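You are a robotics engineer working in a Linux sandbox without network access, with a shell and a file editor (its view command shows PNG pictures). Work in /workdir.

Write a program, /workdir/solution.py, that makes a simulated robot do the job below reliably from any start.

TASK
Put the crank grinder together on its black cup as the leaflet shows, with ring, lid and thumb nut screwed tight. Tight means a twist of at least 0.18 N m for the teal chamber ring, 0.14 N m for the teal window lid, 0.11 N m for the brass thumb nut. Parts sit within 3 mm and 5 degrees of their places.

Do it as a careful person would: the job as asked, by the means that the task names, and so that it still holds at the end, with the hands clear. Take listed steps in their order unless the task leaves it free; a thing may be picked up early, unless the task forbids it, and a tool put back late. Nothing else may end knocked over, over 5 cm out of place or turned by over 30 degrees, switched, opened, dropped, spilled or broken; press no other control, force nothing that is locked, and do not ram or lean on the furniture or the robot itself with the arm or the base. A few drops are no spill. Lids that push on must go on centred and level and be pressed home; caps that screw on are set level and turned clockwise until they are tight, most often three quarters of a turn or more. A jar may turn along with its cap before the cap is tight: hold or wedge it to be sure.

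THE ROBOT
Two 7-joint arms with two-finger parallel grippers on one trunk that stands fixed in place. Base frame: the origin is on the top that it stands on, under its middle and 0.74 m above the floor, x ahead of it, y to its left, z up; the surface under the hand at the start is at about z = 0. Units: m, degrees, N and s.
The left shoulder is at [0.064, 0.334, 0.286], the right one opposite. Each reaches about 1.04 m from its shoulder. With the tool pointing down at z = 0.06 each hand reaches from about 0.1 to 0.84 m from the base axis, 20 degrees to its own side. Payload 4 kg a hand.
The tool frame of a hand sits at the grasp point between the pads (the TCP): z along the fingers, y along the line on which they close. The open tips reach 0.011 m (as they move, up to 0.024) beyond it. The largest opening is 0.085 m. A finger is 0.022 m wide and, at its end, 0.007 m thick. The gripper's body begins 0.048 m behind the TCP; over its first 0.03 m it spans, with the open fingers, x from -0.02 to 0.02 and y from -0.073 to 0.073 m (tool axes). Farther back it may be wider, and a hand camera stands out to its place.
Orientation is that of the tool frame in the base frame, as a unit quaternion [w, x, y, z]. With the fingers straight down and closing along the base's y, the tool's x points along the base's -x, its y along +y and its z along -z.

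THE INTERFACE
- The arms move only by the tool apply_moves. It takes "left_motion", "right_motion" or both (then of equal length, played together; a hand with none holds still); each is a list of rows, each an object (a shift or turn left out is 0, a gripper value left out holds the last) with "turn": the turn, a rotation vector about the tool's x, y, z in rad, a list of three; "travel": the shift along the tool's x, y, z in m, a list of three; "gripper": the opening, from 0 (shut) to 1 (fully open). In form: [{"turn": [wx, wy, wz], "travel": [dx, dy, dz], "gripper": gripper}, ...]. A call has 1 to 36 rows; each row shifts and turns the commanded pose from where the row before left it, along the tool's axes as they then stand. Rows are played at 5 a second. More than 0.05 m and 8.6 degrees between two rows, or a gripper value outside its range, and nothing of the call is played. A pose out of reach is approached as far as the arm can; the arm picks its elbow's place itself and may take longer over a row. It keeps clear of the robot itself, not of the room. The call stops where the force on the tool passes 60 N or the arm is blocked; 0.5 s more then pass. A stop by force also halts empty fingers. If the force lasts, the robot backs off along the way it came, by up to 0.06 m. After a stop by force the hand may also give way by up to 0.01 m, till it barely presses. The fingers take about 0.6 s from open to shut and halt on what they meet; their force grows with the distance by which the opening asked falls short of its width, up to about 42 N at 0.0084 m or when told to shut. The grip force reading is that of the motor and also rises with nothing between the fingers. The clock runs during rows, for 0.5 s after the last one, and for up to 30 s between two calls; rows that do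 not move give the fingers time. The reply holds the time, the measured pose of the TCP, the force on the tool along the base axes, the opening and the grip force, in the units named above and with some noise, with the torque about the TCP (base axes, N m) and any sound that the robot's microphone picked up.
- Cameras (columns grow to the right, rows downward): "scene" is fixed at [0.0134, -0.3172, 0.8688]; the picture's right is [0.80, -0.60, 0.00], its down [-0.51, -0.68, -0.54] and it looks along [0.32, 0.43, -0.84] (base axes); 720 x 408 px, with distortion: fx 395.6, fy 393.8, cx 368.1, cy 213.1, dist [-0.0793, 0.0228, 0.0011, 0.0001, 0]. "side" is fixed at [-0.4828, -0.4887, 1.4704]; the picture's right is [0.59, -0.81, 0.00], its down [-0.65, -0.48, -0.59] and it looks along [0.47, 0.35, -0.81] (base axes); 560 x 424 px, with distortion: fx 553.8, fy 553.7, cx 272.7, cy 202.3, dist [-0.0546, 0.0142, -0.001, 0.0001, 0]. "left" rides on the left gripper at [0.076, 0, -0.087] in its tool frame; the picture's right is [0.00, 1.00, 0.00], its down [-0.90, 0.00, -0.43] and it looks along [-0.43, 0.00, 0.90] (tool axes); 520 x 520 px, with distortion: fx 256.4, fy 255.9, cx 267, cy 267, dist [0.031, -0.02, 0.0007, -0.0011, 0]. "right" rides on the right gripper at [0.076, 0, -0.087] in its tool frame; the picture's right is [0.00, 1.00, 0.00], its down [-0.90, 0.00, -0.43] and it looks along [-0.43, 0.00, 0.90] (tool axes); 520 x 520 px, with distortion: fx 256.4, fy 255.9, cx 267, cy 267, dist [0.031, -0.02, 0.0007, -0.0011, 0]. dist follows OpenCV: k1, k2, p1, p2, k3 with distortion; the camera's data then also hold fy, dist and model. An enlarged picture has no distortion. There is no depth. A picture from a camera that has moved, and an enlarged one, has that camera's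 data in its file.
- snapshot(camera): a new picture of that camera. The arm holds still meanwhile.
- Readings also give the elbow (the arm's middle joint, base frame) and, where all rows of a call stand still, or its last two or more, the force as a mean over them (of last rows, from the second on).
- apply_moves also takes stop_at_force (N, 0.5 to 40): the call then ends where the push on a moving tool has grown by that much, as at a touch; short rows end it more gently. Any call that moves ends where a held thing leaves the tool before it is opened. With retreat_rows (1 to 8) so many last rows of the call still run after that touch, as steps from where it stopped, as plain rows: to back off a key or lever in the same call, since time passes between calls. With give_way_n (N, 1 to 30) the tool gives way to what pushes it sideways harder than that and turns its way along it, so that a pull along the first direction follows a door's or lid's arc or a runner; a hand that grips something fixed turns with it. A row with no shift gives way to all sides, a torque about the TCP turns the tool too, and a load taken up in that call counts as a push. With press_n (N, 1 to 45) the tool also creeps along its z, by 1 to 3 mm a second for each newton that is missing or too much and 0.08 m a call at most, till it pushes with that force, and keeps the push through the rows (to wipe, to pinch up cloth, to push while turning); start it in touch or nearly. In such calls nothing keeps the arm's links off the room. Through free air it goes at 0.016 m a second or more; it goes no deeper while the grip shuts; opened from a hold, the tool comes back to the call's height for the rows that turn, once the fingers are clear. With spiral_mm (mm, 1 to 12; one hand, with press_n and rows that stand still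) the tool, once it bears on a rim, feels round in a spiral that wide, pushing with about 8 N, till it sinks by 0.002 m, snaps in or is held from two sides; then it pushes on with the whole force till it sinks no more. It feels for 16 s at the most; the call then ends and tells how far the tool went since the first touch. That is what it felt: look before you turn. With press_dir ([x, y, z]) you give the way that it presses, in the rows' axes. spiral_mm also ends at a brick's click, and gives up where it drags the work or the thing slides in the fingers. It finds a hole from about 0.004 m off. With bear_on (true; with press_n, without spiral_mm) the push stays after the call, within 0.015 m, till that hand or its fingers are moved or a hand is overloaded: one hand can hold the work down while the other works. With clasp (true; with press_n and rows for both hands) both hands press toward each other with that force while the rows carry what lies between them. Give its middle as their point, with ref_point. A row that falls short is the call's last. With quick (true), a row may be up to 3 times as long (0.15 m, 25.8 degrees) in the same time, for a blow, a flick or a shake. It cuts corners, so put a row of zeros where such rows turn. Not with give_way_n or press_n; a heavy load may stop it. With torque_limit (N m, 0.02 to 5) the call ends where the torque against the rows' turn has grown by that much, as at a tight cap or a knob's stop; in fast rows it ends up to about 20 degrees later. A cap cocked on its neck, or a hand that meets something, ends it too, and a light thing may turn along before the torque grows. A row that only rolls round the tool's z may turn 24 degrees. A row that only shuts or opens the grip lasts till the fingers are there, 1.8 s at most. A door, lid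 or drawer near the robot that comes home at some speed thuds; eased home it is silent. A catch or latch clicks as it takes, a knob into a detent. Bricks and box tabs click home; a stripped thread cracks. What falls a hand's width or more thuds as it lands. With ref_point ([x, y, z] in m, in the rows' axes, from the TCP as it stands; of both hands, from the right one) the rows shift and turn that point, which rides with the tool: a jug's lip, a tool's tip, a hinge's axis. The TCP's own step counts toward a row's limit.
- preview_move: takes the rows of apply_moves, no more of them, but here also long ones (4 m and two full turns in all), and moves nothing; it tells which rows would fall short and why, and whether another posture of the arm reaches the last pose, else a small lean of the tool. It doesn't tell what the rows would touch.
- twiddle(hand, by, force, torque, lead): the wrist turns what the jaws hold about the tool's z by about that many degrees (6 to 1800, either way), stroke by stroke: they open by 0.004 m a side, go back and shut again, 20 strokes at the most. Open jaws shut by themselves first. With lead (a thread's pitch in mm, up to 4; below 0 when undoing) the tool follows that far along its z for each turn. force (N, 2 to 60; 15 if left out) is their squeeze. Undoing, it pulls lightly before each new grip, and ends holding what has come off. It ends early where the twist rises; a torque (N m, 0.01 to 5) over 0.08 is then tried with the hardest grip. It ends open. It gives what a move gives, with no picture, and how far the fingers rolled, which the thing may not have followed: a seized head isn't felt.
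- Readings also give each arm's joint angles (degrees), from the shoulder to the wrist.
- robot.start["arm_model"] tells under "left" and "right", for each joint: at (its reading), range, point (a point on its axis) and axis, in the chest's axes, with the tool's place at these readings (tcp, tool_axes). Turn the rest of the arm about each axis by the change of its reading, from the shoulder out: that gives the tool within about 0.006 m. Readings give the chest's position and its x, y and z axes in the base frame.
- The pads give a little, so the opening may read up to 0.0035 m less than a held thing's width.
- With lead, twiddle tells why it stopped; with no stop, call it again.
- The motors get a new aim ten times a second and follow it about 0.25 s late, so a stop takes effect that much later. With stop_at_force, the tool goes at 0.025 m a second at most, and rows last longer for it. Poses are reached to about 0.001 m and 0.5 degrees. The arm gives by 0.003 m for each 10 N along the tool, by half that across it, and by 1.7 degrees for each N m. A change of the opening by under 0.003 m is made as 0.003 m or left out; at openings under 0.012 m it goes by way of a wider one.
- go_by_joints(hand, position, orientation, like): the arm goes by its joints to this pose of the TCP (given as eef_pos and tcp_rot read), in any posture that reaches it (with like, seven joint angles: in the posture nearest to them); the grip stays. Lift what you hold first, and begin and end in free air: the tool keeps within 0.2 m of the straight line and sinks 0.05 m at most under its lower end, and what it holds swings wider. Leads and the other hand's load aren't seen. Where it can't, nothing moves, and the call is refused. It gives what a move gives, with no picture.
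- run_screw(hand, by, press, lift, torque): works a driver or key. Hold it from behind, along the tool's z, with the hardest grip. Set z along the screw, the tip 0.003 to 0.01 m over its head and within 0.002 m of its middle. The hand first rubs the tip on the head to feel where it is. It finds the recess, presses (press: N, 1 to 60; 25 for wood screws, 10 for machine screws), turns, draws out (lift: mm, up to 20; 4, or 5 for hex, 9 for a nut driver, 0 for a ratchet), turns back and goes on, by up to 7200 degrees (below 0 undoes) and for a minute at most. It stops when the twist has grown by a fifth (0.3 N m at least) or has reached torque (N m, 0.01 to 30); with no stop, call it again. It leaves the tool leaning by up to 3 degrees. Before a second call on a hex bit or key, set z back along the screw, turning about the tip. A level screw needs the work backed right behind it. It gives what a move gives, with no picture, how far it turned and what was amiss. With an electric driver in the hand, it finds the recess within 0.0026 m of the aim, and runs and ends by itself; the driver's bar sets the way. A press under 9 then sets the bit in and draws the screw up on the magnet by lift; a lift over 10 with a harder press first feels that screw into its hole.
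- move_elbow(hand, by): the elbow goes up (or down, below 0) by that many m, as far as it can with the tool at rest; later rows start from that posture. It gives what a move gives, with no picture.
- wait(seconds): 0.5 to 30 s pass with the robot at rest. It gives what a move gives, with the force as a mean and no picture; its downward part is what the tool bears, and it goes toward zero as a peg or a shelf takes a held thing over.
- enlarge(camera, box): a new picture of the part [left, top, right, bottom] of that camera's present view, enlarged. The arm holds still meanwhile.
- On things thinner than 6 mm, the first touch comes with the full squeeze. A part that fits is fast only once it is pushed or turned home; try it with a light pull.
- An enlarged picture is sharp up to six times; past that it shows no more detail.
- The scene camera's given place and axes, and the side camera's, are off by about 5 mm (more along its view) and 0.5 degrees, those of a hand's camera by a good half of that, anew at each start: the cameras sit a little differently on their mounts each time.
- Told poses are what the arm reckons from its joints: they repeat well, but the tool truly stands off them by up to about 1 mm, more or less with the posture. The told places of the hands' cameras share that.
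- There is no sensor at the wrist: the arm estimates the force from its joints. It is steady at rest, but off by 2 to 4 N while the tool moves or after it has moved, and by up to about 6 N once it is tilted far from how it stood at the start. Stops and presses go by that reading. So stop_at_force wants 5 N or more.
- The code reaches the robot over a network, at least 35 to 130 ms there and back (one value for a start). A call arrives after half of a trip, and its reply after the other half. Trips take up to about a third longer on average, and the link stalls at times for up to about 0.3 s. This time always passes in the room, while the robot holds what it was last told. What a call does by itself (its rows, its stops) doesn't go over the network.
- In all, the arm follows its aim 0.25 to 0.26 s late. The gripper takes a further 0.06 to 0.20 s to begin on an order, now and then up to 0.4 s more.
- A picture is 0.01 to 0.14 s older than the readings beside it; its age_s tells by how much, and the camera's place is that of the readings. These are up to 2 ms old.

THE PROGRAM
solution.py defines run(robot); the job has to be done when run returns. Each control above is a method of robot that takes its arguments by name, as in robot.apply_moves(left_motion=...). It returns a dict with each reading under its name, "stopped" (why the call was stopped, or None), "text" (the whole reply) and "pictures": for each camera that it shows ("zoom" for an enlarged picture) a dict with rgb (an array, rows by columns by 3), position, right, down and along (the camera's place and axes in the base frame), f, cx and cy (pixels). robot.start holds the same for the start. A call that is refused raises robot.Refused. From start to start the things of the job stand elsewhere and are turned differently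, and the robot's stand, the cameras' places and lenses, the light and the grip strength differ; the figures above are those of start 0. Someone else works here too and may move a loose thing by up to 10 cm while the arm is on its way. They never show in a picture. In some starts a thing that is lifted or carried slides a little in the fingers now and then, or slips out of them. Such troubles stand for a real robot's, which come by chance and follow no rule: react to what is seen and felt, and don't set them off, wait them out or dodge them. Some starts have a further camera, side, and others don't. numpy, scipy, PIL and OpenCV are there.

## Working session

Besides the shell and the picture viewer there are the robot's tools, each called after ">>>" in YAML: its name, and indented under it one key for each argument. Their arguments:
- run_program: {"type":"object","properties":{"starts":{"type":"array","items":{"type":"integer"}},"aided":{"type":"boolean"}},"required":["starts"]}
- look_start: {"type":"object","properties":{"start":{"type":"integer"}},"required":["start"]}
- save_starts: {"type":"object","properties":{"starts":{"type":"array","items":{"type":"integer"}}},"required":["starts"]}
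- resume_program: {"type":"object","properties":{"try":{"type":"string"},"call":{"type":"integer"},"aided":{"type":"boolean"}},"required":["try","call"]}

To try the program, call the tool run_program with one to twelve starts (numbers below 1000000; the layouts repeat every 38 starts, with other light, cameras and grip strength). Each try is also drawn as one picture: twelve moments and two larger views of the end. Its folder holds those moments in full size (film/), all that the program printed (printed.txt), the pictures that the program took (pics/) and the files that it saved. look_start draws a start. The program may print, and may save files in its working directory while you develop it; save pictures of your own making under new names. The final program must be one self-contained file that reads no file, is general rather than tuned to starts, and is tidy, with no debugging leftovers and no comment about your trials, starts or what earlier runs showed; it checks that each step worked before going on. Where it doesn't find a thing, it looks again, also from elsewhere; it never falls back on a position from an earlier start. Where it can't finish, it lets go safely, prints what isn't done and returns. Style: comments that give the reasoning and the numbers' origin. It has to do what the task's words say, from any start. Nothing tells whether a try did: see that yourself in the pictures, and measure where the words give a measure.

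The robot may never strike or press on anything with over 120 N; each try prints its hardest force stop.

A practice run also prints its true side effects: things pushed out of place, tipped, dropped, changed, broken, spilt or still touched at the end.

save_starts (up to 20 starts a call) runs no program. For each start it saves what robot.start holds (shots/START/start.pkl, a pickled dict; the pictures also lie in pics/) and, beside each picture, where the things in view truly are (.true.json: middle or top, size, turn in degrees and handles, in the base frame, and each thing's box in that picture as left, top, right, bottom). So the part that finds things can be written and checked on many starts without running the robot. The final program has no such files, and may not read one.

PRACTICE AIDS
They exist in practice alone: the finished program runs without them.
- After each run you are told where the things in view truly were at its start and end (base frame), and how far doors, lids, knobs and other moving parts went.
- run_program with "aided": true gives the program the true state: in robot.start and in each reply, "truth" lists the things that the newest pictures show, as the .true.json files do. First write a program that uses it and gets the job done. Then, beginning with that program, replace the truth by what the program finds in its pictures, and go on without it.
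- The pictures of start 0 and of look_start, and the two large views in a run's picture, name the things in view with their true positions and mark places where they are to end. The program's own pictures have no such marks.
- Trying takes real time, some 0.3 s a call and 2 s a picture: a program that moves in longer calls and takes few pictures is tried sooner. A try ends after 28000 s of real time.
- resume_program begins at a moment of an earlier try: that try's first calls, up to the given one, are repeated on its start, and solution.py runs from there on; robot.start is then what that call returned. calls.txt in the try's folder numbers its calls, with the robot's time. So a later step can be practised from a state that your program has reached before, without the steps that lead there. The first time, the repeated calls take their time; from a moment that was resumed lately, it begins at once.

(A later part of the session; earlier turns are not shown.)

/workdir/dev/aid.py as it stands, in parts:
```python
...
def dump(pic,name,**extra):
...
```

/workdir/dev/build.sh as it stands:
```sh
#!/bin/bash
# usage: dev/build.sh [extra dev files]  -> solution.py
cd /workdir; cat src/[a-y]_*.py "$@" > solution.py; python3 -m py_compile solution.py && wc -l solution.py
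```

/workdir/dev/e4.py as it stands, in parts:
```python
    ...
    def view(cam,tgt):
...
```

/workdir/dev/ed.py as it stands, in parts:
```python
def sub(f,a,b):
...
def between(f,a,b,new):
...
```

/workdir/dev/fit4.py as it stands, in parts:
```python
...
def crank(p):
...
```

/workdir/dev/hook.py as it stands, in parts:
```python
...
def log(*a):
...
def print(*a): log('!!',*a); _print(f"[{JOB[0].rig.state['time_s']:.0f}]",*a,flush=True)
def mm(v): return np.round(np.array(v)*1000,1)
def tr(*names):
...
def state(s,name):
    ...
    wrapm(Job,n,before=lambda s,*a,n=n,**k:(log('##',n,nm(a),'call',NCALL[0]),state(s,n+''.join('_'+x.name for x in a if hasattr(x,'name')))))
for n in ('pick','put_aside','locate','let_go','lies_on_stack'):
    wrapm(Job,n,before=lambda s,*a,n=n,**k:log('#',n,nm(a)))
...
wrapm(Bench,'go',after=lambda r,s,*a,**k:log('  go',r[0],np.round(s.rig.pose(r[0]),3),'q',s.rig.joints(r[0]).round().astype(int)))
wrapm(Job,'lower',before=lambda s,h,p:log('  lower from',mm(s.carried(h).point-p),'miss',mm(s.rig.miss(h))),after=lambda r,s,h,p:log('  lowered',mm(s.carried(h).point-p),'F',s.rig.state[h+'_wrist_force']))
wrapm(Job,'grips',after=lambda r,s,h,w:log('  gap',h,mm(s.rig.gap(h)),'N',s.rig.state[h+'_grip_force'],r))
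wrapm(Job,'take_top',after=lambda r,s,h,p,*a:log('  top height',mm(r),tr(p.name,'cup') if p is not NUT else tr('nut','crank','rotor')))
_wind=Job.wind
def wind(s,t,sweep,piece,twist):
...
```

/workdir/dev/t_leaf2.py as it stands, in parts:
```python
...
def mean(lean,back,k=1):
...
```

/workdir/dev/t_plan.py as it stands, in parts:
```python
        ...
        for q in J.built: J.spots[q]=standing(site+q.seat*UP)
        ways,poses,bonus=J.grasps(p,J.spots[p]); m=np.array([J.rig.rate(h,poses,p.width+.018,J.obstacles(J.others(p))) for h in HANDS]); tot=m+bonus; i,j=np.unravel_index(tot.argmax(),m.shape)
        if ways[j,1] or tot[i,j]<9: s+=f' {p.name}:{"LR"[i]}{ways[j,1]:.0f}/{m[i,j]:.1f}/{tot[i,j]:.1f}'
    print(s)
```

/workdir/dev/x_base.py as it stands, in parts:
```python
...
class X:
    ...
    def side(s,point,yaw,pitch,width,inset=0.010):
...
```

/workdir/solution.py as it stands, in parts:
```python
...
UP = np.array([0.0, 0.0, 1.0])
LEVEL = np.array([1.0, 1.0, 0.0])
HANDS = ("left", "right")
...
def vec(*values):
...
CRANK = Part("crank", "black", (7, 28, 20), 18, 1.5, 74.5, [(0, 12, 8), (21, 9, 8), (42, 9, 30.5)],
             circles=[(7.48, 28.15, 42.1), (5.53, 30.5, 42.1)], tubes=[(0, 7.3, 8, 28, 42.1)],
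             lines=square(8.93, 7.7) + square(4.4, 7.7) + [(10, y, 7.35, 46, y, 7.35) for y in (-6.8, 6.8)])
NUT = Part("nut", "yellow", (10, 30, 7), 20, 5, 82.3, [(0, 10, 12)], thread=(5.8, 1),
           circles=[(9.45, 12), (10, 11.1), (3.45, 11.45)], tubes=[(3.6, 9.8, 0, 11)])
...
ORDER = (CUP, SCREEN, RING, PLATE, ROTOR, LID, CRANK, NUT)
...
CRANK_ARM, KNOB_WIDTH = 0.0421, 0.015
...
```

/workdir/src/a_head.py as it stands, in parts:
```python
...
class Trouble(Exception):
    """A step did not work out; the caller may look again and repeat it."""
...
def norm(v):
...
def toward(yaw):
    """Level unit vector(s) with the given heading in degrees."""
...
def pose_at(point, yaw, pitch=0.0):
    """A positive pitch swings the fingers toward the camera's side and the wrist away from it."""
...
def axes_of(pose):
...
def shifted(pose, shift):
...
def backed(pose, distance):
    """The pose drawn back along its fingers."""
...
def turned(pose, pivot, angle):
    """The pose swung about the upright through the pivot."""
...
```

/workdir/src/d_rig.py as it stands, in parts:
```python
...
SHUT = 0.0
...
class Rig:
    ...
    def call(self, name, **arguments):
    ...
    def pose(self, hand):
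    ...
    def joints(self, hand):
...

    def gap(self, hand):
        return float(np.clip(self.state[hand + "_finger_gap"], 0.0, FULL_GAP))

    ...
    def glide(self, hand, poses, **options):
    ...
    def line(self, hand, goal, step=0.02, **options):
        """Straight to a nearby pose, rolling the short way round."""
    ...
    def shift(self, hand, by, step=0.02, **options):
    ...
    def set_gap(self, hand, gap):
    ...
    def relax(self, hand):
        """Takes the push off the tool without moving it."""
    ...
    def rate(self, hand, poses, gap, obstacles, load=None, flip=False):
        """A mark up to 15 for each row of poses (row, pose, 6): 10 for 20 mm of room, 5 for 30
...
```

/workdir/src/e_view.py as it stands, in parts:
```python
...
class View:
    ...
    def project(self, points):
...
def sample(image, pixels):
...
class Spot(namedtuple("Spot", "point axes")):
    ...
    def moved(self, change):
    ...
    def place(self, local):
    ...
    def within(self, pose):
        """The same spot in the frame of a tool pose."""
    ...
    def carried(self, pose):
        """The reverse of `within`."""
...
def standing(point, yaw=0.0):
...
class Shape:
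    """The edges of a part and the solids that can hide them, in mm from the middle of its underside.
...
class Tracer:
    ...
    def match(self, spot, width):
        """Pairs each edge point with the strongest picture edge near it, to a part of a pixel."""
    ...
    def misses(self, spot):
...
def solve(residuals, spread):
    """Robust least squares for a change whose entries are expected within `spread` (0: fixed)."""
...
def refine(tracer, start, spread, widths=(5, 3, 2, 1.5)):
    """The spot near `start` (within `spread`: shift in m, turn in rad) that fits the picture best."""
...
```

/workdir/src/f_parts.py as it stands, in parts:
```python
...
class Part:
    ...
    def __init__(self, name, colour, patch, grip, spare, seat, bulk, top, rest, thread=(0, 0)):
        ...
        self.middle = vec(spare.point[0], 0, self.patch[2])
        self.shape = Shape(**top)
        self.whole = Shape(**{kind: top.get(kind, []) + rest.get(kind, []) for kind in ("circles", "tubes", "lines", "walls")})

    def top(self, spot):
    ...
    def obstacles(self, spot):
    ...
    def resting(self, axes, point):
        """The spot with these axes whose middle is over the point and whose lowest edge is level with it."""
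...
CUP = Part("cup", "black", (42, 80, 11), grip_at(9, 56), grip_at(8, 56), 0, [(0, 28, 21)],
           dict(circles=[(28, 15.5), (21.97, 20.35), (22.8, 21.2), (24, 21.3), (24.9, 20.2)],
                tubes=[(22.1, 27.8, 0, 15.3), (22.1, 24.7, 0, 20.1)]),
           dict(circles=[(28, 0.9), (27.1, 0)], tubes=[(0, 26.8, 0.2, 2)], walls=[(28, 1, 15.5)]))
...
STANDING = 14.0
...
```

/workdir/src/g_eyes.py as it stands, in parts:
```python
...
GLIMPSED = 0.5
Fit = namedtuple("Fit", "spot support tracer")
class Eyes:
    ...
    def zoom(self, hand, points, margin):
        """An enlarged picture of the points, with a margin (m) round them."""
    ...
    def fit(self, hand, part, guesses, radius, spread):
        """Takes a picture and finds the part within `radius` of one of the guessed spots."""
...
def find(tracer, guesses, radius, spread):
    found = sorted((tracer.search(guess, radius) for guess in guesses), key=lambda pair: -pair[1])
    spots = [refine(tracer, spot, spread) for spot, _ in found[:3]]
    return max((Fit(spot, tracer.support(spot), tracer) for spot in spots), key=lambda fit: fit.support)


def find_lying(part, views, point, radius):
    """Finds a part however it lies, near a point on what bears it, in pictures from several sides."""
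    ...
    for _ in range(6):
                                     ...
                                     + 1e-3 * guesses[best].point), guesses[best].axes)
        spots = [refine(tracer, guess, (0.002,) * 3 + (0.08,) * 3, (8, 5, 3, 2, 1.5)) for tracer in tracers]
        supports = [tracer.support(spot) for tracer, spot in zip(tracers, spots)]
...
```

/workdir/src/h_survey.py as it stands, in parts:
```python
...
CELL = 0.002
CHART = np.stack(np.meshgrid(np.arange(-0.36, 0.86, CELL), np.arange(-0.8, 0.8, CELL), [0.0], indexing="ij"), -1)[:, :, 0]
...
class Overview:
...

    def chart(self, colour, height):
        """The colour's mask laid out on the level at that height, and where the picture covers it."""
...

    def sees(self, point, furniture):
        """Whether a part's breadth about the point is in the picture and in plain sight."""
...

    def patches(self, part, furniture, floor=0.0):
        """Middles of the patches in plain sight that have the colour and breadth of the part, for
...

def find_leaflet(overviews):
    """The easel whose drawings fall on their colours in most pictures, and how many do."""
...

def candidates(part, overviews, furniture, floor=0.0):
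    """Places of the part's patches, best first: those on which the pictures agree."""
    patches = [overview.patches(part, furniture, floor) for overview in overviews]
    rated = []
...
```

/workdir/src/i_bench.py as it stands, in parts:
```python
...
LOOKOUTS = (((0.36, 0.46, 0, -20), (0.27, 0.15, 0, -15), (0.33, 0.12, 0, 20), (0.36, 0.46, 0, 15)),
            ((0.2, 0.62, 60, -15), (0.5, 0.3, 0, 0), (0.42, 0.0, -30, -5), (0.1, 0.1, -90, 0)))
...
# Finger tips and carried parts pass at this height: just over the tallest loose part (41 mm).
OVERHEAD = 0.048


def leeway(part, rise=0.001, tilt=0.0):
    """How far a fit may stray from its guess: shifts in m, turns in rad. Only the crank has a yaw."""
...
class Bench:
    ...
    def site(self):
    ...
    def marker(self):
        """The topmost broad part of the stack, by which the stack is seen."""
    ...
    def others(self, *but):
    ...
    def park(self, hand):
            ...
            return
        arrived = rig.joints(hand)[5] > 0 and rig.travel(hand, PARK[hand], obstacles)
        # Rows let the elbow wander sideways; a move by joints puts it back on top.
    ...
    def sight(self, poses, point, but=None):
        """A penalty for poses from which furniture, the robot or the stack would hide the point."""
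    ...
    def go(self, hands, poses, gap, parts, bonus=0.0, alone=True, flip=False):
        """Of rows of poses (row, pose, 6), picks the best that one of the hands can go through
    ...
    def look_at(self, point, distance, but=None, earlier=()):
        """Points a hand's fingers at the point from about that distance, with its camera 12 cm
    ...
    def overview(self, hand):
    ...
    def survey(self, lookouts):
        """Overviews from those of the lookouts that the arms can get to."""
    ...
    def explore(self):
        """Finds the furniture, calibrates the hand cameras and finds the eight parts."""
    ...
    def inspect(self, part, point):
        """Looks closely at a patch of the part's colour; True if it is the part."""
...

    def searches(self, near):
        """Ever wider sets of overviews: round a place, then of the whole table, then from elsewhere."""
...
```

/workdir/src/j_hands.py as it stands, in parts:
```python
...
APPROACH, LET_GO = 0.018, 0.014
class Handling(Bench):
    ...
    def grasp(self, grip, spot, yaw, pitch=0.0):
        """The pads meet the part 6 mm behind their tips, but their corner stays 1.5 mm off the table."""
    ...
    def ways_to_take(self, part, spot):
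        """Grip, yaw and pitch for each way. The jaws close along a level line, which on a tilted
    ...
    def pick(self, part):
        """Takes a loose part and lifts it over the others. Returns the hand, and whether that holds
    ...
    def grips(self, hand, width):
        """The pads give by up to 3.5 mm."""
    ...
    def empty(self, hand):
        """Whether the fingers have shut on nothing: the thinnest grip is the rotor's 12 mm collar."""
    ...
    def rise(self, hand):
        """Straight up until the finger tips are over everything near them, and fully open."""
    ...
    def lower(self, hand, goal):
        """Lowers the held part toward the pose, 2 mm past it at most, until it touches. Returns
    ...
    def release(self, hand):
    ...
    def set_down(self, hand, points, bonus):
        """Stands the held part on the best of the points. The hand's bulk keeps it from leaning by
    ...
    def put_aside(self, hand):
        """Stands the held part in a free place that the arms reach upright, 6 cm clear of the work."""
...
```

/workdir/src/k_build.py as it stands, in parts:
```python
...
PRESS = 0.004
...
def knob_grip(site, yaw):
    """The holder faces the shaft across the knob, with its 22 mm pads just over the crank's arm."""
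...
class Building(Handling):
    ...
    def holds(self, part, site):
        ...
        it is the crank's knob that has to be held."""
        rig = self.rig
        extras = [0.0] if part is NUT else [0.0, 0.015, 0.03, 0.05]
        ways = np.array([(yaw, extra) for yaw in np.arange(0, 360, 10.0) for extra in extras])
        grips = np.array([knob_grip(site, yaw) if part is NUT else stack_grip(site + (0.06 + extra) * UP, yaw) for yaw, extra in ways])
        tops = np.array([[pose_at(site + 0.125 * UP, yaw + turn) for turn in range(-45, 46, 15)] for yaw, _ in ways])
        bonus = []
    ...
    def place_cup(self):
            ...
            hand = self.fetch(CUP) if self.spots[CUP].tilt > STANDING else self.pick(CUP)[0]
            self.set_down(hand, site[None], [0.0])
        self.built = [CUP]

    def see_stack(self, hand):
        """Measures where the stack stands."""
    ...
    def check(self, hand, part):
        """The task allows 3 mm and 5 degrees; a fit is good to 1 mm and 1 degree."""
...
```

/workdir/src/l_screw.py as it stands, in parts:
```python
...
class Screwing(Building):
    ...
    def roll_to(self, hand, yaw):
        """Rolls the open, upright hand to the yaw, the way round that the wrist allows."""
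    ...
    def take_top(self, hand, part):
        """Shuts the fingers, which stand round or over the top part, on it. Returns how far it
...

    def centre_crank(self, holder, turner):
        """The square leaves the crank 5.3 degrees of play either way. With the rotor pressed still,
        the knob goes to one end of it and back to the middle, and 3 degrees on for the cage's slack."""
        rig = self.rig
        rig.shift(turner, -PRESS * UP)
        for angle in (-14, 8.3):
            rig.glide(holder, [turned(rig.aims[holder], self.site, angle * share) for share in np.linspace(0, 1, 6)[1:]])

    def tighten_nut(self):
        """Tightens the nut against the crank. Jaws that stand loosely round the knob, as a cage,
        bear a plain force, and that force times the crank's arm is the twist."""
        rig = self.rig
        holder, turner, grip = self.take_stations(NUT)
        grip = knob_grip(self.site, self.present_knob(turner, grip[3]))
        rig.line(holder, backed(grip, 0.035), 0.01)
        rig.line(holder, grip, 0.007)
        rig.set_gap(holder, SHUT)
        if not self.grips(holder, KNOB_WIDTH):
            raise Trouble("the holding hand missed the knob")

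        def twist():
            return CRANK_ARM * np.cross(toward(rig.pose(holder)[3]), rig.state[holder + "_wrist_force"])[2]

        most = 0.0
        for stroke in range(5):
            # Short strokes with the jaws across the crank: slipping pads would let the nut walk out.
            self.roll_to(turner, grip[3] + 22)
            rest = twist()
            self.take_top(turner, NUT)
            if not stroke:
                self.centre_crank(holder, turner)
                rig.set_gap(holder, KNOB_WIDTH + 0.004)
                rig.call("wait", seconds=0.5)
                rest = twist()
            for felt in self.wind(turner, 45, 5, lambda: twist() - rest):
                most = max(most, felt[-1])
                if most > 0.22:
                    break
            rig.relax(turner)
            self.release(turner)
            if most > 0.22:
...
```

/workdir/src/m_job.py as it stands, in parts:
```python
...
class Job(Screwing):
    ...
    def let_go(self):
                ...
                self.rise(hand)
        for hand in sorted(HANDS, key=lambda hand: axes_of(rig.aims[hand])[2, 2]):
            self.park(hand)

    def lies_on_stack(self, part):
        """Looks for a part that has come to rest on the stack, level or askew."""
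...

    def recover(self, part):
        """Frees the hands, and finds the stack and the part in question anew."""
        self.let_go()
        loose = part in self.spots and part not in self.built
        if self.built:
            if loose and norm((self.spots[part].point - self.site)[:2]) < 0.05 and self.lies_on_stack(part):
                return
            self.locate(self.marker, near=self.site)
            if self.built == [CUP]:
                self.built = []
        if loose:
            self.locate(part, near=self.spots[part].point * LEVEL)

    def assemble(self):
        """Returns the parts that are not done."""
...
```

```bash
cd /workdir; cat dev/ed.py; cat > /tmp/e.py <<'E'
import sys; sys.path.insert(0,'/workdir/dev')
from ed import *
# joint refine
between('src/e_view.py','def refine(tracer, start','    return spot\n','''def refine(tracers, start, spread, widths=(5, 3, 2, 1.5)):
    """The spot near `start` (within `spread`: shift in m, turn in rad) that fits the pictures best."""
    spot = start
    for width in widths:
        for tracer in tracers:
            tracer.match(spot, width)
        spot = start.moved(solve(lambda change: np.concatenate([t.weights * t.misses(start.moved(change)) for t in tracers]), spread))
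''')
E
python3 /tmp/e.py; tail -12 src/e_view.py
```

```text
def sub(f,a,b):
    f='/workdir/src/'+f; s=open(f).read(); assert s.count(a)==1,(f,s.count(a),a); open(f,'w').write(s.replace(a,b))
def between(f,a,b,new):
    f='/workdir/src/'+f; s=open(f).read(); assert s.count(a)==1,(f,s.count(a),a); i=s.index(a); j=s.index(b,i) if b else len(s); open(f,'w').write(s[:i]+new+s[j:])
        weights = 0.4 / (1 + (misses / scale) ** 2)
        x = x - np.linalg.solve(jac.T @ (weights[:, None] * jac) + np.eye(len(x)), jac.T @ (weights * misses) + x)
    return x @ free


def refine(tracer, start, spread, widths=(5, 3, 2, 1.5)):
    """The spot near `start` (within `spread`: shift in m, turn in rad) that fits the picture best."""
    spot = start
    for width in widths:
        tracer.match(spot, width)
        spot = start.moved(solve(lambda change: tracer.weights * tracer.misses(start.moved(change)), spread))
    return spotTraceback (most recent call last):
  File "/tmp/e.py", line 4, in <module>
    between('src/e_view.py','def refine(tracer, start','    return spot\n','''def refine(tracers, start, spread, widths=(5, 3, 2, 1.5)):
    ~~~~~~~^^^^^^^^^^^^^^^^^^^^^^^^^^^^^^^^^^^^^^^^^^^^^^^^^^^^^^^^^^^^^^^^^^^^^^^^^^^^^^^^^^^^^^^^^^^^^^^^^^^^^^^^^^^^^^^^^^^^^^^^^^^^^
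        """The spot near `start` (within `spread`: shift in m, turn in rad) that fits the pictures best."""
        ^^^^^^^^^^^^^^^^^^^^^^^^^^^^^^^^^^^^^^^^^^^^^^^^^^^^^^^^^^^^^^^^^^^^^^^^^^^^^^^^^^^^^^^^^^^^^^^^^^^
    ...<4 lines>...
            spot = start.moved(solve(lambda change: np.concatenate([t.weights * t.misses(start.moved(change)) for t in tracers]), spread))
            ^^^^^^^^^^^^^^^^^^^^^^^^^^^^^^^^^^^^^^^^^^^^^^^^^^^^^^^^^^^^^^^^^^^^^^^^^^^^^^^^^^^^^^^^^^^^^^^^^^^^^^^^^^^^^^^^^^^^^^^^^^^^^^
    ''')
    ^^^^
  File "/workdir/dev/ed.py", line 4, in between
    f='/workdir/src/'+f; s=open(f).read(); assert s.count(a)==1,(f,s.count(a),a); i=s.index(a); j=s.index(b,i) if b else len(s); open(f,'w').write(s[:i]+new+s[j:])
                           ~~~~^^^
FileNotFoundError: [Errno 2] No such file or directory: '/workdir/src/src/e_view.py'
```

```bash
cd /workdir; cp -r src dev/src_old3; cat > /tmp/e.py <<'E'
import sys; sys.path.insert(0,'/workdir/dev')
from ed import *
between('e_view.py','def refine(tracer, start',None,'''def refine(tracers, start, spread, widths=(5, 3, 2, 1.5)):
    """The spot near `start` (within `spread`: shift in m, turn in rad) that fits the pictures best."""
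    spot = start
    for width in widths:
        for tracer in tracers:
            tracer.match(spot, width)
        spot = start.moved(solve(lambda change: np.concatenate([t.weights * t.misses(start.moved(change)) for t in tracers]), spread))
    return spot
''')
sub('g_eyes.py','spots = [refine(tracer, spot, spread) for spot, _ in found[:3]]','spots = [refine([tracer], spot, spread) for spot, _ in found[:3]]')
between('g_eyes.py','        spots = [refine(tracer, guess, (0.002,)',None,'''        spot = refine(tracers, guess, (0.003,) * 3 + (0.1,) * 3, (8, 5, 3))
        # The arm's readings put each view up to a millimetre off.
        supports = [tracer.support(refine([tracer], spot, (0.0005,) * 3 + (0.01,) * 3)) for tracer in tracers]
        fits.append(Fit(spot, np.mean(supports), tracers[0]))
    return max(fits, key=lambda fit: fit.support)
''')
# lenient patches, known parts blanked out
between('h_survey.py','    def chart(self, colour, height):','    def sees(','''    def chart(self, colour, height, known=()):
        """The colour's mask laid out on the level at that height, and where the picture covers it.
        The drums `known` are blanked out."""
        mask, (pixels, covered) = self.masks[colour].copy(), self.place(CHART + height * UP)
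        for rims in known:
            grown = rims + 0.003 * np.sign(rims - rims.mean(0)) + 0.08 * (rims - rims.mean(0))
            cv2.fillConvexPoly(mask, cv2.convexHull(self.view.project(grown).astype(np.int32)), 0)
        return (sample(mask, pixels) > 0.5) & covered, covered

''')
between('h_survey.py','    def patches(self, part, furniture, floor=0.0):','def find_leaflet','''    def patches(self, part, furniture, floor=0.0, known=(), upright=True):
        """Middles of the patches in plain sight that have the colour and breadth of the part, for
        a part at the height `floor`."""
        height = floor + part.patch[2]
        # A part on its side shows no more than its height, and something may hide half of that.
        least = part.patch[0] if upright else min(part.patch[0], part.height / 2)
        mask = cv2.morphologyEx(self.chart(part.colour, height, known)[0].astype(np.uint8), cv2.MORPH_CLOSE, np.ones((3, 3)))
        found = []
        for outline in cv2.findContours(mask, cv2.RETR_EXTERNAL, cv2.CHAIN_APPROX_SIMPLE)[0]:
            (column, row), sides, _ = cv2.minAreaRect(outline)
            short, long = (np.sort(sides) + 1) * CELL
            point = CHART[0, 0] + CELL * vec(row, column, 0)
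            # A slanting view draws a patch out by up to the part's height.
            if least < short < part.patch[1] and 0.7 * part.patch[0] < long < part.patch[1] + floor + part.height:
                if self.sees(point + height * UP, furniture):
                    found.append(point)
        return np.array(found).reshape(-1, 3)


''')
sub('h_survey.py','def candidates(part, overviews, furniture, floor=0.0):','def candidates(part, overviews, furniture, floor=0.0, known=(), upright=True):')
sub('h_survey.py','overview.patches(part, furniture, floor) for','overview.patches(part, furniture, floor, known, upright) for')
between('i_bench.py','    def searches(self, near):',None,'''    def examine(self, part, point):
        """Looks from three sides for a part that may lie any way up, near a point on what bears
        it; True if it is there."""
        middle, views = point + part.patch[2] * UP, []
        for _ in range(3):
            views.append(self.eyes.zoom(self.look_at(middle, 0.1, earlier=views), middle[None], STRAY + part.span))
        spot, support, _ = find_lying(part, views, point, STRAY)
        if support >= GLIMPSED:
            flat = spot.tilt < 4 and spot.point[2] < 0.003
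            self.spots[part] = standing(spot.point * LEVEL, spot.yaw) if flat else spot
        return support >= GLIMPSED

    def searches(self, near):
        """Ever wider sets of overviews: round a place, then of the whole table, then from elsewhere."""
        if near is not None:
            try:
                yield [self.overview(self.look_at(near * LEVEL + 0.12 * UP, 0.18))]
            except Trouble:
                pass
        for lookouts in LOOKOUTS:
            yield self.survey(lookouts)

    def rests(self, point):
        """The point on the table, and on top of each part that stands near it."""
        near = [part for part in self.others(*self.built[:-1]) if norm((self.spots[part].point - point)[:2]) < 0.04]
        return [point * LEVEL + height * UP for height in [0.0] + [part.top(self.spots[part]) for part in near]]

    def locate(self, part, overviews=None, near=None):
        """Finds a part, or the stack by its marker, trying the patches nearest to `near` first.
        Once the work has begun, a loose part may have fallen, and may lie on another."""
        floor = self.spots[part].point[2] if part in self.built else 0.0
        upright = part in self.built or not self.explored
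        if part not in self.built:
            self.spots.pop(part, None)
        # Shadows in any part look black.
        known = [rims for other in self.others(*self.built * upright) if part.colour in (other.colour, "black")
                 for rims in self.spots[other].place(other.drums)]
        tried = []
        for overviews in chain([overviews] if overviews else [], self.searches(near)):
            places = candidates(part, overviews, self.furniture + self.rig.body, floor, known, upright)[:4]
            if not upright and near is not None:
                places.sort(key=lambda point: norm((point - near)[:2]) > 0.15)
                places = [point for place in places + [near] for point in self.rests(place)]
            for point in places:
                # Each place gets a second look, from the next set of overviews, but no third.
                if sum(norm(point - other) < 0.012 for other in tried) < 2:
                    tried.append(point)
                    try:
                        if self.inspect(part, point) if upright else self.examine(part, point):
                            return
                    except Trouble as trouble:
                        print(f"A look for the {part.name} failed: {trouble}.")
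        raise Trouble(f"the {part.name} was not found")

    def refresh(self):
        """Finds those loose parts anew whose place the parked hands' cameras show empty."""
        for hand in HANDS:
            self.park(hand)
        overviews = [self.overview(hand) for hand in HANDS]
        hiding = self.obstacles(self.built) + self.rig.body
        for part in self.others(*self.built):
            point = self.spots[part].place(part.middle)
            seeing = [overview for overview in overviews if overview.sees(point, hiding)]
            if seeing and not any((norm((overview.patches(part, hiding, upright=False) - point)[:, :2]) < 0.015).any() for overview in seeing):
                self.locate(part, overviews, point)
''')
sub('i_bench.py','''OVERHEAD = 0.048
''','''OVERHEAD = 0.048
# How far from the middle of its patch of colour a fallen part is looked for.
STRAY = 0.022
''')
sub('f_parts.py','''        self.shape = Shape(**top)
''','''        self.span = norm(self.drums - self.middle).max()
        self.shape = Shape(**top)
''')
# job
between('m_job.py','    def lies_on_stack(self, part):','    def assemble','''    def recover(self, part):
        """Frees the hands, and finds the stack and the part in question anew."""
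        self.let_go()
        if self.built == [CUP]:
            self.built = []
        if part in self.spots and part not in self.built:
            self.locate(part, near=self.spots[part].place(part.middle))
        # A part that lies on the stack hides it; then the stack is measured once that part is off.
        if self.built and not (part not in self.built and self.spots.get(part, self.spots[CUP]).point[2] > 0.012):
            self.locate(self.marker, near=self.site)

''')
sub('m_job.py','''        rig = self.rig
        for hand in HANDS:
            if axes_of(rig.aims[hand])[2, 2] > -0.5:''','''        rig = self.rig
        # Fingers from which a part has slipped take a second to shut.
        rig.call("wait", seconds=1.0)
        for hand in HANDS:
            if axes_of(rig.aims[hand])[2, 2] > -0.3:''')
sub('k_build.py','''            self.set_down(hand, site[None], [0.0])
''','''            self.set_down(hand, site[None], [0.0])
        if self.spots[CUP].tilt > STANDING:
            raise Trouble("the cup does not stand")
''')
E
python3 /tmp/e.py; grep -n "\-0.5\|\-0.3" src/m_job.py
```

```text
26:            if axes_of(rig.aims[hand])[2, 2] > -0.3:
44:            if axes_of(rig.aims[hand])[2, 2] < -0.5:grep: warning: stray \ before -
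```

```bash
cd /workdir; cat > /tmp/e.py <<'E'
import sys; sys.path.insert(0,'/workdir/dev')
from ed import *
between('i_bench.py','    def rests(self, point):','            for point in places:','''    def rests(self, part, point):
        """The point at each height at which the part could lie there: on the table, on another
        loose part, or on the stack."""
        heights = [other.top(self.spots[other]) for other in self.others(*self.built) if norm((self.spots[other].point - point)[:2]) < 0.04]
        if self.built and norm((self.site - point)[:2]) < 0.04:
            heights += [part.seat + part.thread, self.marker.top(self.spots[self.marker])]
        return [point * LEVEL + height * UP for height in [0.0] + heights]

    def locate(self, part, overviews=None, near=None):
        """Finds a part, or the stack by its marker, trying the patches near `near` first. Once the
        work has begun, a loose part may have fallen, and may lie on another."""
        if part in self.built:
            floor, upright, others = self.spots[part].point[2], True, self.others(*self.built)
        else:
            self.spots.pop(part, None)
            floor, upright, others = 0.0, not self.explored, self.others()
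        # The shadows in any part look black.
        known = [rims for other in others if part.colour in (other.colour, "black") for rims in self.spots[other].place(other.drums)]
        tried = []
        for overviews in chain([overviews] if overviews else [], self.searches(near)):
            places = candidates(part, overviews, self.furniture + self.rig.body, floor, known, upright)[:4]
            if near is not None:
                places = sorted(places + [near * LEVEL], key=lambda point: norm((point - near)[:2]) > 0.15)
            if not upright:
                places = [point for place in places for point in self.rests(part, place)]
''')
between('m_job.py','    def recover(self, part):','    def assemble','''    def recover(self, part):
        """Frees the hands, and finds the part in question and the stack anew."""
        self.let_go()
        if part in self.spots and part not in self.built:
            self.locate(part, near=self.spots[part].place(part.middle))
            # A part that has come to rest on the stack hides it.
            if self.spots[part].point[2] > 0.012:
                return
        if self.built:
            self.locate(self.marker, near=self.site)
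        # A bare cup that has been moved can still be stood in a better place.
        if self.built == [CUP]:
            self.built = []

''')
sub('m_job.py','if axes_of(rig.aims[hand])[2, 2] > -0.3:','if rig.flipped(hand):')
sub('m_job.py','if axes_of(rig.aims[hand])[2, 2] < -0.5:','if not rig.flipped(hand):')
sub('m_job.py','key=lambda hand: axes_of(rig.aims[hand])[2, 2]):','key=rig.flipped):')
sub('i_bench.py','arrived = rig.joints(hand)[5] > 0 and','arrived = not rig.flipped(hand) and')
sub('d_rig.py','''    def gap(self, hand):''','''    def flipped(self, hand):
        """Whether the wrist bends backward, as it does to hold the stack from the side."""
        return self.joints(hand)[5] < 0

    def gap(self, hand):''')
between('l_screw.py','    def centre_crank(self, holder, turner):',None,'''    def centre_crank(self, holder, turner):
        """The square leaves the crank 5.3 degrees of play either way, and the seated nut has clamped
        it at the clockwise end. So the nut is eased and, while it presses the rotor still, the cage
        takes up its own 5.4 degrees of slack and moves the crank on by 4; tightening adds the rest."""
        rig = self.rig
        rig.shift(turner, -PRESS * UP)
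        for hand, angle in ((turner, 30), (holder, 9.5)):
            rig.glide(hand, [turned(rig.aims[hand], self.site, angle * share) for share in np.linspace(0, 1, 8)[1:]])

    def tighten_nut(self):
        """Tightens the nut against the crank. Jaws that stand loosely round the knob, as a cage,
        bear a plain force, and that force times the crank's arm is the twist."""
        rig = self.rig
        holder, turner, grip = self.take_stations(NUT)
        grip = knob_grip(self.site, self.present_knob(turner, grip[3]))
        rig.line(holder, backed(grip, 0.035), 0.01)
        rig.line(holder, grip, 0.007)
        rig.set_gap(holder, SHUT)
        if not self.grips(holder, KNOB_WIDTH):
            raise Trouble("the holding hand missed the knob")
        rig.set_gap(holder, KNOB_WIDTH + 0.004)

        def twist():
            return CRANK_ARM * np.cross(toward(rig.pose(holder)[3]), rig.state[holder + "_wrist_force"])[2]

        most = 0.0
        for stroke in range(6):
            # Short strokes with the jaws across the crank: slipping pads would let the nut walk out.
            self.roll_to(turner, grip[3] + (22 if stroke else -8))
            rest = twist()
            self.take_top(turner, NUT)
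            if not stroke:
                self.centre_crank(holder, turner)
            for felt in self.wind(turner, 45, 5, lambda: twist() - rest):
                # The holder has just moved in the first stroke, which leaves its reading up to 4 N off.
                most = max(most, felt[-1]) if stroke else 0.0
                if most > 0.22:
                    break
            rig.relax(turner)
            self.release(turner)
            if most > 0.22:
                break
        self.back_off(holder)
        self.rise(turner)
        if most < 0.13:
            raise Trouble("the nut does not get tight")
        self.check(turner, NUT)
        self.check(turner, CRANK)
        self.park(turner)
        self.park(holder)
''')
# hook
f='/workdir/dev/hook.py'; s=open(f).read()
s=s.replace("for n in ('pick','put_aside','locate','let_go','lies_on_stack'):","for n in ('pick','put_aside','locate','let_go','examine'):")
s=s.replace("log('  lower from',mm(s.carried(h).point-p),","log('  lower from',mm(s.rig.pose(h)[:3]-p[:3]),").replace("log('  lowered',mm(s.carried(h).point-p),","log('  lowered',mm(s.rig.pose(h)[:3]-p[:3]),'tilt',round(s.carried(h).tilt),")
s=s.replace("_wind=Job.wind","""_fly=find_lying
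def find_lying(part,views,point,radius):
    K[0]+=1; n=f'x{K[0]:03d}_{part.name}'; t0=time.process_time()
    for i,v in enumerate(views): dump(v.picture,f'{n}_{i}',pose=v.tool,origin=v.origin,axes=v.axes,part=part.name,point=point,radius=radius,truth=dict(TRUTH))
    r=_fly(part,views,point,radius)
    log(f' lying {n} su {r.support:.2f} at {mm(r.spot.place(part.middle))} tilt {r.spot.tilt:.0f} cpu {time.process_time()-t0:.0f} true',tr(part.name)); return r
find_lying.orig=_fly
_wind=Job.wind""")
open(f,'w').write(s)
f='/workdir/dev/t_plan.py'; s=open(f).read()
i=s.index("        ways,poses,bonus=J.grasps"); j=s.index("    print(s)")
s=s[:i]+"""        spot=J.spots[p]; ways=J.ways_to_take(p,spot); goals=[J.grasp(g,spot,y,t) for g,y,t in ways]
        poses=np.array([[shifted(goal,(OVERHEAD+0.014-w[0].point[2])*UP),goal] for w,goal in zip(ways,goals)])
        askew=np.degrees(np.arccos(np.clip(-axes_of(poses[:,1])[:,:,2]@spot.axes[:,2],-1,1))); ready=np.array([g is p.grip and t==0 for g,_,t in ways])
        m=np.array([J.rig.rate(h,poses,p.width+.018,J.obstacles(J.others(p))) for h in HANDS]); tot=m+7*ready-askew/5+J.sight(poses[:,0],spot.point,p); i,j=np.unravel_index(tot.argmax(),m.shape)
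        if not ready[j] or m[i,j]<9: s+=f' {p.name}:{"LR"[i]}{ways[j][2]:.0f}{"" if ways[j][0] is p.grip else "k"}/{m[i,j]:.1f}'
"""+s[j:]
open(f,'w').write(s)
E
python3 /tmp/e.py; dev/build.sh dev/aid.py dev/hook.py; time python3 dev/t_plan.py
```

```text
2047 solution.py
0 cup [0.35 0.24] 9.3 -> [0.35 0.24] 9.3 (0.2s)
1 cup [0.2  0.23] -inf -> [ 0.36 -0.06] 9.6 (1.6s) rotor:R-12/13.8
2 cup [0.13 0.06] -inf -> [ 0.26 -0.06] 5.5 (3.2s) screen:R-12/10.4
3 cup [0.16 0.24] -inf -> [ 0.28 -0.1 ] 10.2 (1.8s)
4 cup [ 0.42 -0.1 ] 10.7 -> [ 0.42 -0.1 ] 10.7 (0.2s)
5 cup [ 0.38 -0.18] 11.4 -> [ 0.38 -0.18] 11.4 (0.2s)
6 cup [0.52 0.26] -inf -> [0.34 0.06] 8.1 (3.3s)
7 cup [ 0.42 -0.23] 13.7 -> [ 0.42 -0.23] 13.7 (0.2s) ring:L-12/15.0
8 cup [0.22 0.03] -inf -> [ 0.34 -0.08] 8.7 (3.1s)
9 cup [ 0.2  -0.01] -inf -> [ 0.22 -0.08] 10.5 (0.5s)
10 cup [0.33 0.13] 6.2 -> [0.38 0.04] 9.5 (1.5s)
11 cup [ 0.5  -0.15] 14.3 -> [ 0.5  -0.15] 14.3 (0.2s)
12 cup [ 0.42 -0.02] 12.4 -> [ 0.42 -0.02] 12.4 (0.2s)
13 cup [0.16 0.26] -inf -> [ 0.26 -0.1 ] 9.9 (0.4s) cup:R0/6.8 screen:R12/15.0
14 cup [ 0.39 -0.22] 12.9 -> [ 0.39 -0.22] 12.9 (0.2s)
15 cup [0.31 0.15] -inf -> [ 0.18 -0.1 ] 10.8 (1.8s) screen:R12/15.0
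16 cup [0.35 0.24] 12.2 -> [0.35 0.24] 12.2 (0.2s) lid:R-24/12.8 crank:L-12k/14.0
17 cup [ 0.38 -0.14] 10.1 -> [ 0.38 -0.14] 10.1 (0.2s) rotor:R12/15.0
18 cup [0.36 0.06] 7.5 -> [0.36 0.06] 9.5 (2.3s)
19 cup [0.2  0.24] -inf -> [0.24 0.12] 9.2 (3.0s)
20 cup [ 0.45 -0.04] 11.7 -> [ 0.45 -0.04] 11.7 (0.2s)
21 cup [0.32 0.22] 7.8 -> [0.2  0.08] 9.6 (3.0s) screen:R-24/12.8
22 cup [0.19 0.11] 10.6 -> [0.19 0.11] 10.6 (0.2s)
23 cup [0.36 0.25] 9.6 -> [0.36 0.25] 9.6 (0.2s) lid:R12/15.0 crank:L0k/13.1
24 cup [0.44 0.11] 11.6 -> [0.44 0.11] 11.6 (0.2s) crank:R0/8.5
25 cup [0.28 0.  ] -inf -> [ 0.28 -0.1 ] 10.2 (2.2s)
26 cup [0.4  0.01] 11.0 -> [0.4  0.01] 11.0 (0.3s)
27 cup [0.3  0.19] 8.4 -> [0.3  0.19] 8.4 (3.2s) rotor:R-12/11.7 crank:L0k/15.0 nut:L-12/13.6
28 cup [ 0.34 -0.1 ] 8.4 -> [ 0.4  -0.04] 10.3 (0.8s) screen:R-24/12.6 nut:R-12/9.2
29 cup [ 0.11 -0.  ] -inf -> [0.38 0.04] 9.5 (1.1s) cup:L-24/14.6 ring:R-12/11.4 nut:R-12/9.7
30 cup [ 0.49 -0.02] 13.0 -> [ 0.49 -0.02] 13.0 (0.2s)
31 cup [0.43 0.14] 10.9 -> [0.43 0.14] 10.9 (0.2s)
32 cup [ 0.23 -0.33] -inf -> [ 0.28 -0.1 ] 10.2 (2.8s)
33 cup [0.32 0.03] 1.1 -> [0.38 0.04] 9.6 (2.1s)
34 cup [0.11 0.21] -inf -> [ 0.36 -0.06] 9.5 (0.9s)
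35 cup [0.39 0.25] 11.7 -> [0.39 0.25] 11.7 (0.3s) screen:R-12/13.0
36 cup [ 0.42 -0.01] 12.4 -> [ 0.42 -0.01] 12.4 (0.3s)
37 cup [ 0.28 -0.18] 4.1 -> [ 0.22 -0.1 ] 11.3 (2.5s)
real	0m58.675s
user	0m58.310s
sys	0m0.146s
```

```bash
cd /workdir; cat > dev/e12.py <<'E'

def topple(j,part,p0=-42,p1=64):
    rig=j.rig
    hand,_=j.pick(part); j.put_aside(hand)
    spot=j.spots[part]; grip=part.spare; rows=[]
    for yaw in np.arange(0,360,30.):
        g=j.grasp(grip,spot,yaw,p0); ins=spot.within(g); e=pose_at(g[:3],yaw,p1); s2=ins.carried(e)
        e[:3]+=part.resting(s2.axes,spot.place(part.middle)*LEVEL).point-s2.point
        rows.append([shifted(g,0.05*UP),g,shifted(g,0.05*UP),shifted(e,0.05*UP),shifted(e,0.001*UP)])
    rows=np.array(rows)
    hand,row=j.go(HANDS,rows,grip.width+APPROACH,j.others(part)); r=rows[row]
    rig.set_gap(hand,grip.width+APPROACH); rig.line(hand,r[1],0.006); rig.set_gap(hand,SHUT); j.grips(hand,grip.width)
    j.held[hand]=part,j.spots.pop(part).within(rig.pose(hand))
    rig.line(hand,r[2],0.012); rig.line(hand,r[3],0.012); rig.line(hand,shifted(r[4],0.008*UP),0.01); j.lower(hand,r[4])
    j.release(hand); j.rise(hand)
def shoot(j,part):
    j.overview(j.look_at(j.spots[part].point*LEVEL+0.12*UP,0.18))
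    point=np.array(TRUTH[part.name]['centre'])*LEVEL; j.spots.pop(part); middle=point+part.patch[2]*UP; views=[]
    for _ in range(5):
        views.append(j.eyes.zoom(j.look_at(middle,0.1,earlier=views[-2:] if len(views)<3 else views[3:]+views[:1]),middle[None],STRAY+part.span))
    fit=find_lying(part,views,point,STRAY)
    print(part.name,'su %.2f tilt %.0f'%(fit.support,fit.spot.tilt),'true',TRUTH[part.name]['tilt'])
    j.spots[part]=standing(point)
def _run(robot):
    j=Job(robot); j.explore()
    k=int(abs(robot.start['left_joint angles'][0])*10)%8
    for part in ORDER[k:]+ORDER[:k]:
        try:
            try: topple(j,part)
            except Trouble as t: print('topple',part.name,t); j.let_go()
            shoot(j,part)
        except Trouble as t: print(part.name,t); j.let_go()
E
dev/build.sh dev/aid.py dev/hook.py dev/e12.py
```

```text
2079 solution.py
```

>>> run_program:
  starts: [4,13,54]
  aided: true

```text
start 4: the program ran to its end; ended at 159 s after 102 calls; force stops 0; side effects: gr screen is still touched; picture: runs/035_start4/film.png
truly, at the start (base frame, m): black catch cup middle [0.415, -0.105, 0.011], turned -65.0 degrees; gold sifting screen middle [0.531, 0.26, 0.006], turned -34.0 degrees; red toothed plate middle [0.439, -0.29, 0.008], turned -92.0 degrees; purple rotor middle [0.214, 0.134, 0.021], turned 147.0 degrees; grinder crank middle [0.42, 0.067, 0.015], turned 21.0 degrees; teal chamber ring middle [0.42, -0.008, 0.017], turned -93.0 degrees; teal window lid middle [0.436, 0.239, 0.011], turned -13.0 degrees; brass thumb nut middle [0.376, 0.167, 0.006], turned -44.0 degrees; stock carton middle [0.4, -0.47, 0.045], turned -87.0 degrees; leaflet middle [0.699, 0.03, 0.133], turned -90.0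 degrees
truly, at the end (base frame, m): black catch cup middle [0.415, -0.105, 0.011], turned -65.0 degrees; gold sifting screen middle [0.531, 0.261, 0.055], turned -34.0 degrees; red toothed plate middle [0.439, -0.29, 0.008], turned -92.0 degrees; purple rotor middle [0.214, 0.134, 0.021], turned 147.0 degrees; grinder crank middle [0.42, 0.067, 0.015], turned 21.0 degrees; teal chamber ring middle [0.42, -0.008, 0.017], turned -93.0 degrees; teal window lid middle [0.436, 0.239, 0.011], turned -13.0 degrees; brass thumb nut middle [0.376, 0.167, 0.006], turned -44.0 degrees; leaflet middle [0.699, 0.03, 0.133], turned -90.0 degrees; stock carton middle [0.4, 0.53, 0.045], turned -93.0 degrees; stock carton middle [0.4, -0.47, 0.045], turned -87.0 degrees
rt)
         ~~~~~~^^^^^^^^
  File "solution.py", line 2051, in topple
    hand,_=j.pick(part); j.put_aside(hand)
                         ~~~~~~~~~~~^^^^^^
  File "solution.py", line 1976, in g
    r=f(self,*a,**k)
  File "solution.py", line 1489, in put_aside
    self.set_down(hand, SITES[best], marks[best])
    ~~~~~~~~~~~~~^^^^^^^^^^^^^^^^^^^^^^^^^^^^^^^^
  File "solution.py", line 1470, in set_down
    leans = [90.0] * (needed < 66) + [lean for lean in range(72, 29, -6) if lean < needed]
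            ~~~~~~~^~~~~~~~~~~~~~~
TypeError: can't multiply sequence by non-int of type 'numpy.bool'

[158] END calls 102 real 127 cpu 24

start 13: the program ran to its end; ended at 170 s after 103 calls; force stops 0; side effects: gr crank is still touched; picture: runs/035_start13/film.png
truly, at the start (base frame, m): black catch cup middle [0.165, 0.259, 0.011], turned -101.0 degrees; gold sifting screen middle [-0.097, 0.251, 0.006], turned -25.0 degrees; red toothed plate middle [0.186, -0.191, 0.008], turned 23.0 degrees; purple rotor middle [0.317, 0.124, 0.021], turned 19.0 degrees; grinder crank middle [0.201, 0.068, 0.015], turned 110.0 degrees; teal chamber ring middle [0.314, -0.006, 0.017], turned 20.0 degrees; teal window lid middle [0.056, 0.126, 0.011], turned 105.0 degrees; brass thumb nut middle [0.453, 0.061, 0.006], turned -107.0 degrees; leaflet middle [0.394, 0.331, 0.133], turned -45.0 degrees; stock carton middle [0.509, -0.226, 0.045], turned -42.0 degrees
truly, at the end (base frame, m): black catch cup middle [0.165, 0.259, 0.011], turned -101.0 degrees; gold sifting screen middle [-0.097, 0.251, 0.006], turned -25.0 degrees; red toothed plate middle [0.186, -0.191, 0.008], turned 23.0 degrees; purple rotor middle [0.317, 0.124, 0.021], turned 19.0 degrees; grinder crank middle [0.201, 0.068, 0.064], turned 110.0 degrees; teal chamber ring middle [0.314, -0.006, 0.017], turned 20.0 degrees; teal window lid middle [0.056, 0.126, 0.011], turned 105.0 degrees; brass thumb nut middle [0.453, 0.061, 0.006], turned -107.0 degrees; leaflet middle [0.394, 0.331, 0.133], turned -45.0 degrees; stock carton middle [0.509, -0.226, 0.045], turned -42.0 degrees
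[89] Calibrating on the lid failed: this is not the lid.
rt)
         ~~~~~~^^^^^^^^
  File "solution.py", line 2051, in topple
    hand,_=j.pick(part); j.put_aside(hand)
                         ~~~~~~~~~~~^^^^^^
  File "solution.py", line 1976, in g
    r=f(self,*a,**k)
  File "solution.py", line 1489, in put_aside
    self.set_down(hand, SITES[best], marks[best])
    ~~~~~~~~~~~~~^^^^^^^^^^^^^^^^^^^^^^^^^^^^^^^^
  File "solution.py", line 1470, in set_down
    leans = [90.0] * (needed < 66) + [lean for lean in range(72, 29, -6) if lean < needed]
            ~~~~~~~^~~~~~~~~~~~~~~
TypeError: can't multiply sequence by non-int of type 'numpy.bool'

[170] END calls 103 real 138 cpu 25

start 54: the program ran to its end; ended at 162 s after 100 calls; force stops 0; side effects: gr rotor is still touched; picture: runs/035_start54/film.png
truly, at the start (base frame, m): black catch cup middle [0.354, 0.24, 0.011], turned -176.0 degrees; gold sifting screen middle [0.275, 0.298, 0.006], turned -9.0 degrees; red toothed plate middle [0.315, -0.051, 0.008], turned -13.0 degrees; purple rotor middle [0.409, 0.059, 0.021], turned 111.0 degrees; grinder crank middle [0.24, -0.271, 0.015], turned -175.0 degrees; teal chamber ring middle [0.189, 0.103, 0.017], turned 82.0 degrees; teal window lid middle [0.155, 0.307, 0.011], turned -174.0 degrees; brass thumb nut middle [0.105, -0.087, 0.006], turned -11.0 degrees; leaflet middle [0.59, 0.175, 0.133], turned -85.0 degrees; stock carton middle [0.3, 0.63, 0.045], turned -93.0 degrees
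truly, at the end (base frame, m): black catch cup middle [0.354, 0.24, 0.011], turned -176.0 degrees; gold sifting screen middle [0.275, 0.298, 0.006], turned -9.0 degrees; red toothed plate middle [0.315, -0.051, 0.008], turned -13.0 degrees; purple rotor middle [0.409, 0.059, 0.069], turned 111.0 degrees; grinder crank middle [0.24, -0.271, 0.015], turned -175.0 degrees; teal chamber ring middle [0.189, 0.103, 0.017], turned 82.0 degrees; teal window lid middle [0.155, 0.307, 0.011], turned -174.0 degrees; brass thumb nut middle [0.105, -0.087, 0.006], turned -11.0 degrees; leaflet middle [0.59, 0.175, 0.133], turned -85.0 degrees; stock carton middle [0.3, -0.37, 0.045], turned -87.0 degrees
rt)
         ~~~~~~^^^^^^^^
  File "solution.py", line 2051, in topple
    hand,_=j.pick(part); j.put_aside(hand)
                         ~~~~~~~~~~~^^^^^^
  File "solution.py", line 1976, in g
    r=f(self,*a,**k)
  File "solution.py", line 1489, in put_aside
    self.set_down(hand, SITES[best], marks[best])
    ~~~~~~~~~~~~~^^^^^^^^^^^^^^^^^^^^^^^^^^^^^^^^
  File "solution.py", line 1470, in set_down
    leans = [90.0] * (needed < 66) + [lean for lean in range(72, 29, -6) if lean < needed]
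            ~~~~~~~^~~~~~~~~~~~~~~
TypeError: can't multiply sequence by non-int of type 'numpy.bool'

[162] END calls 100 real 130 cpu 23
```

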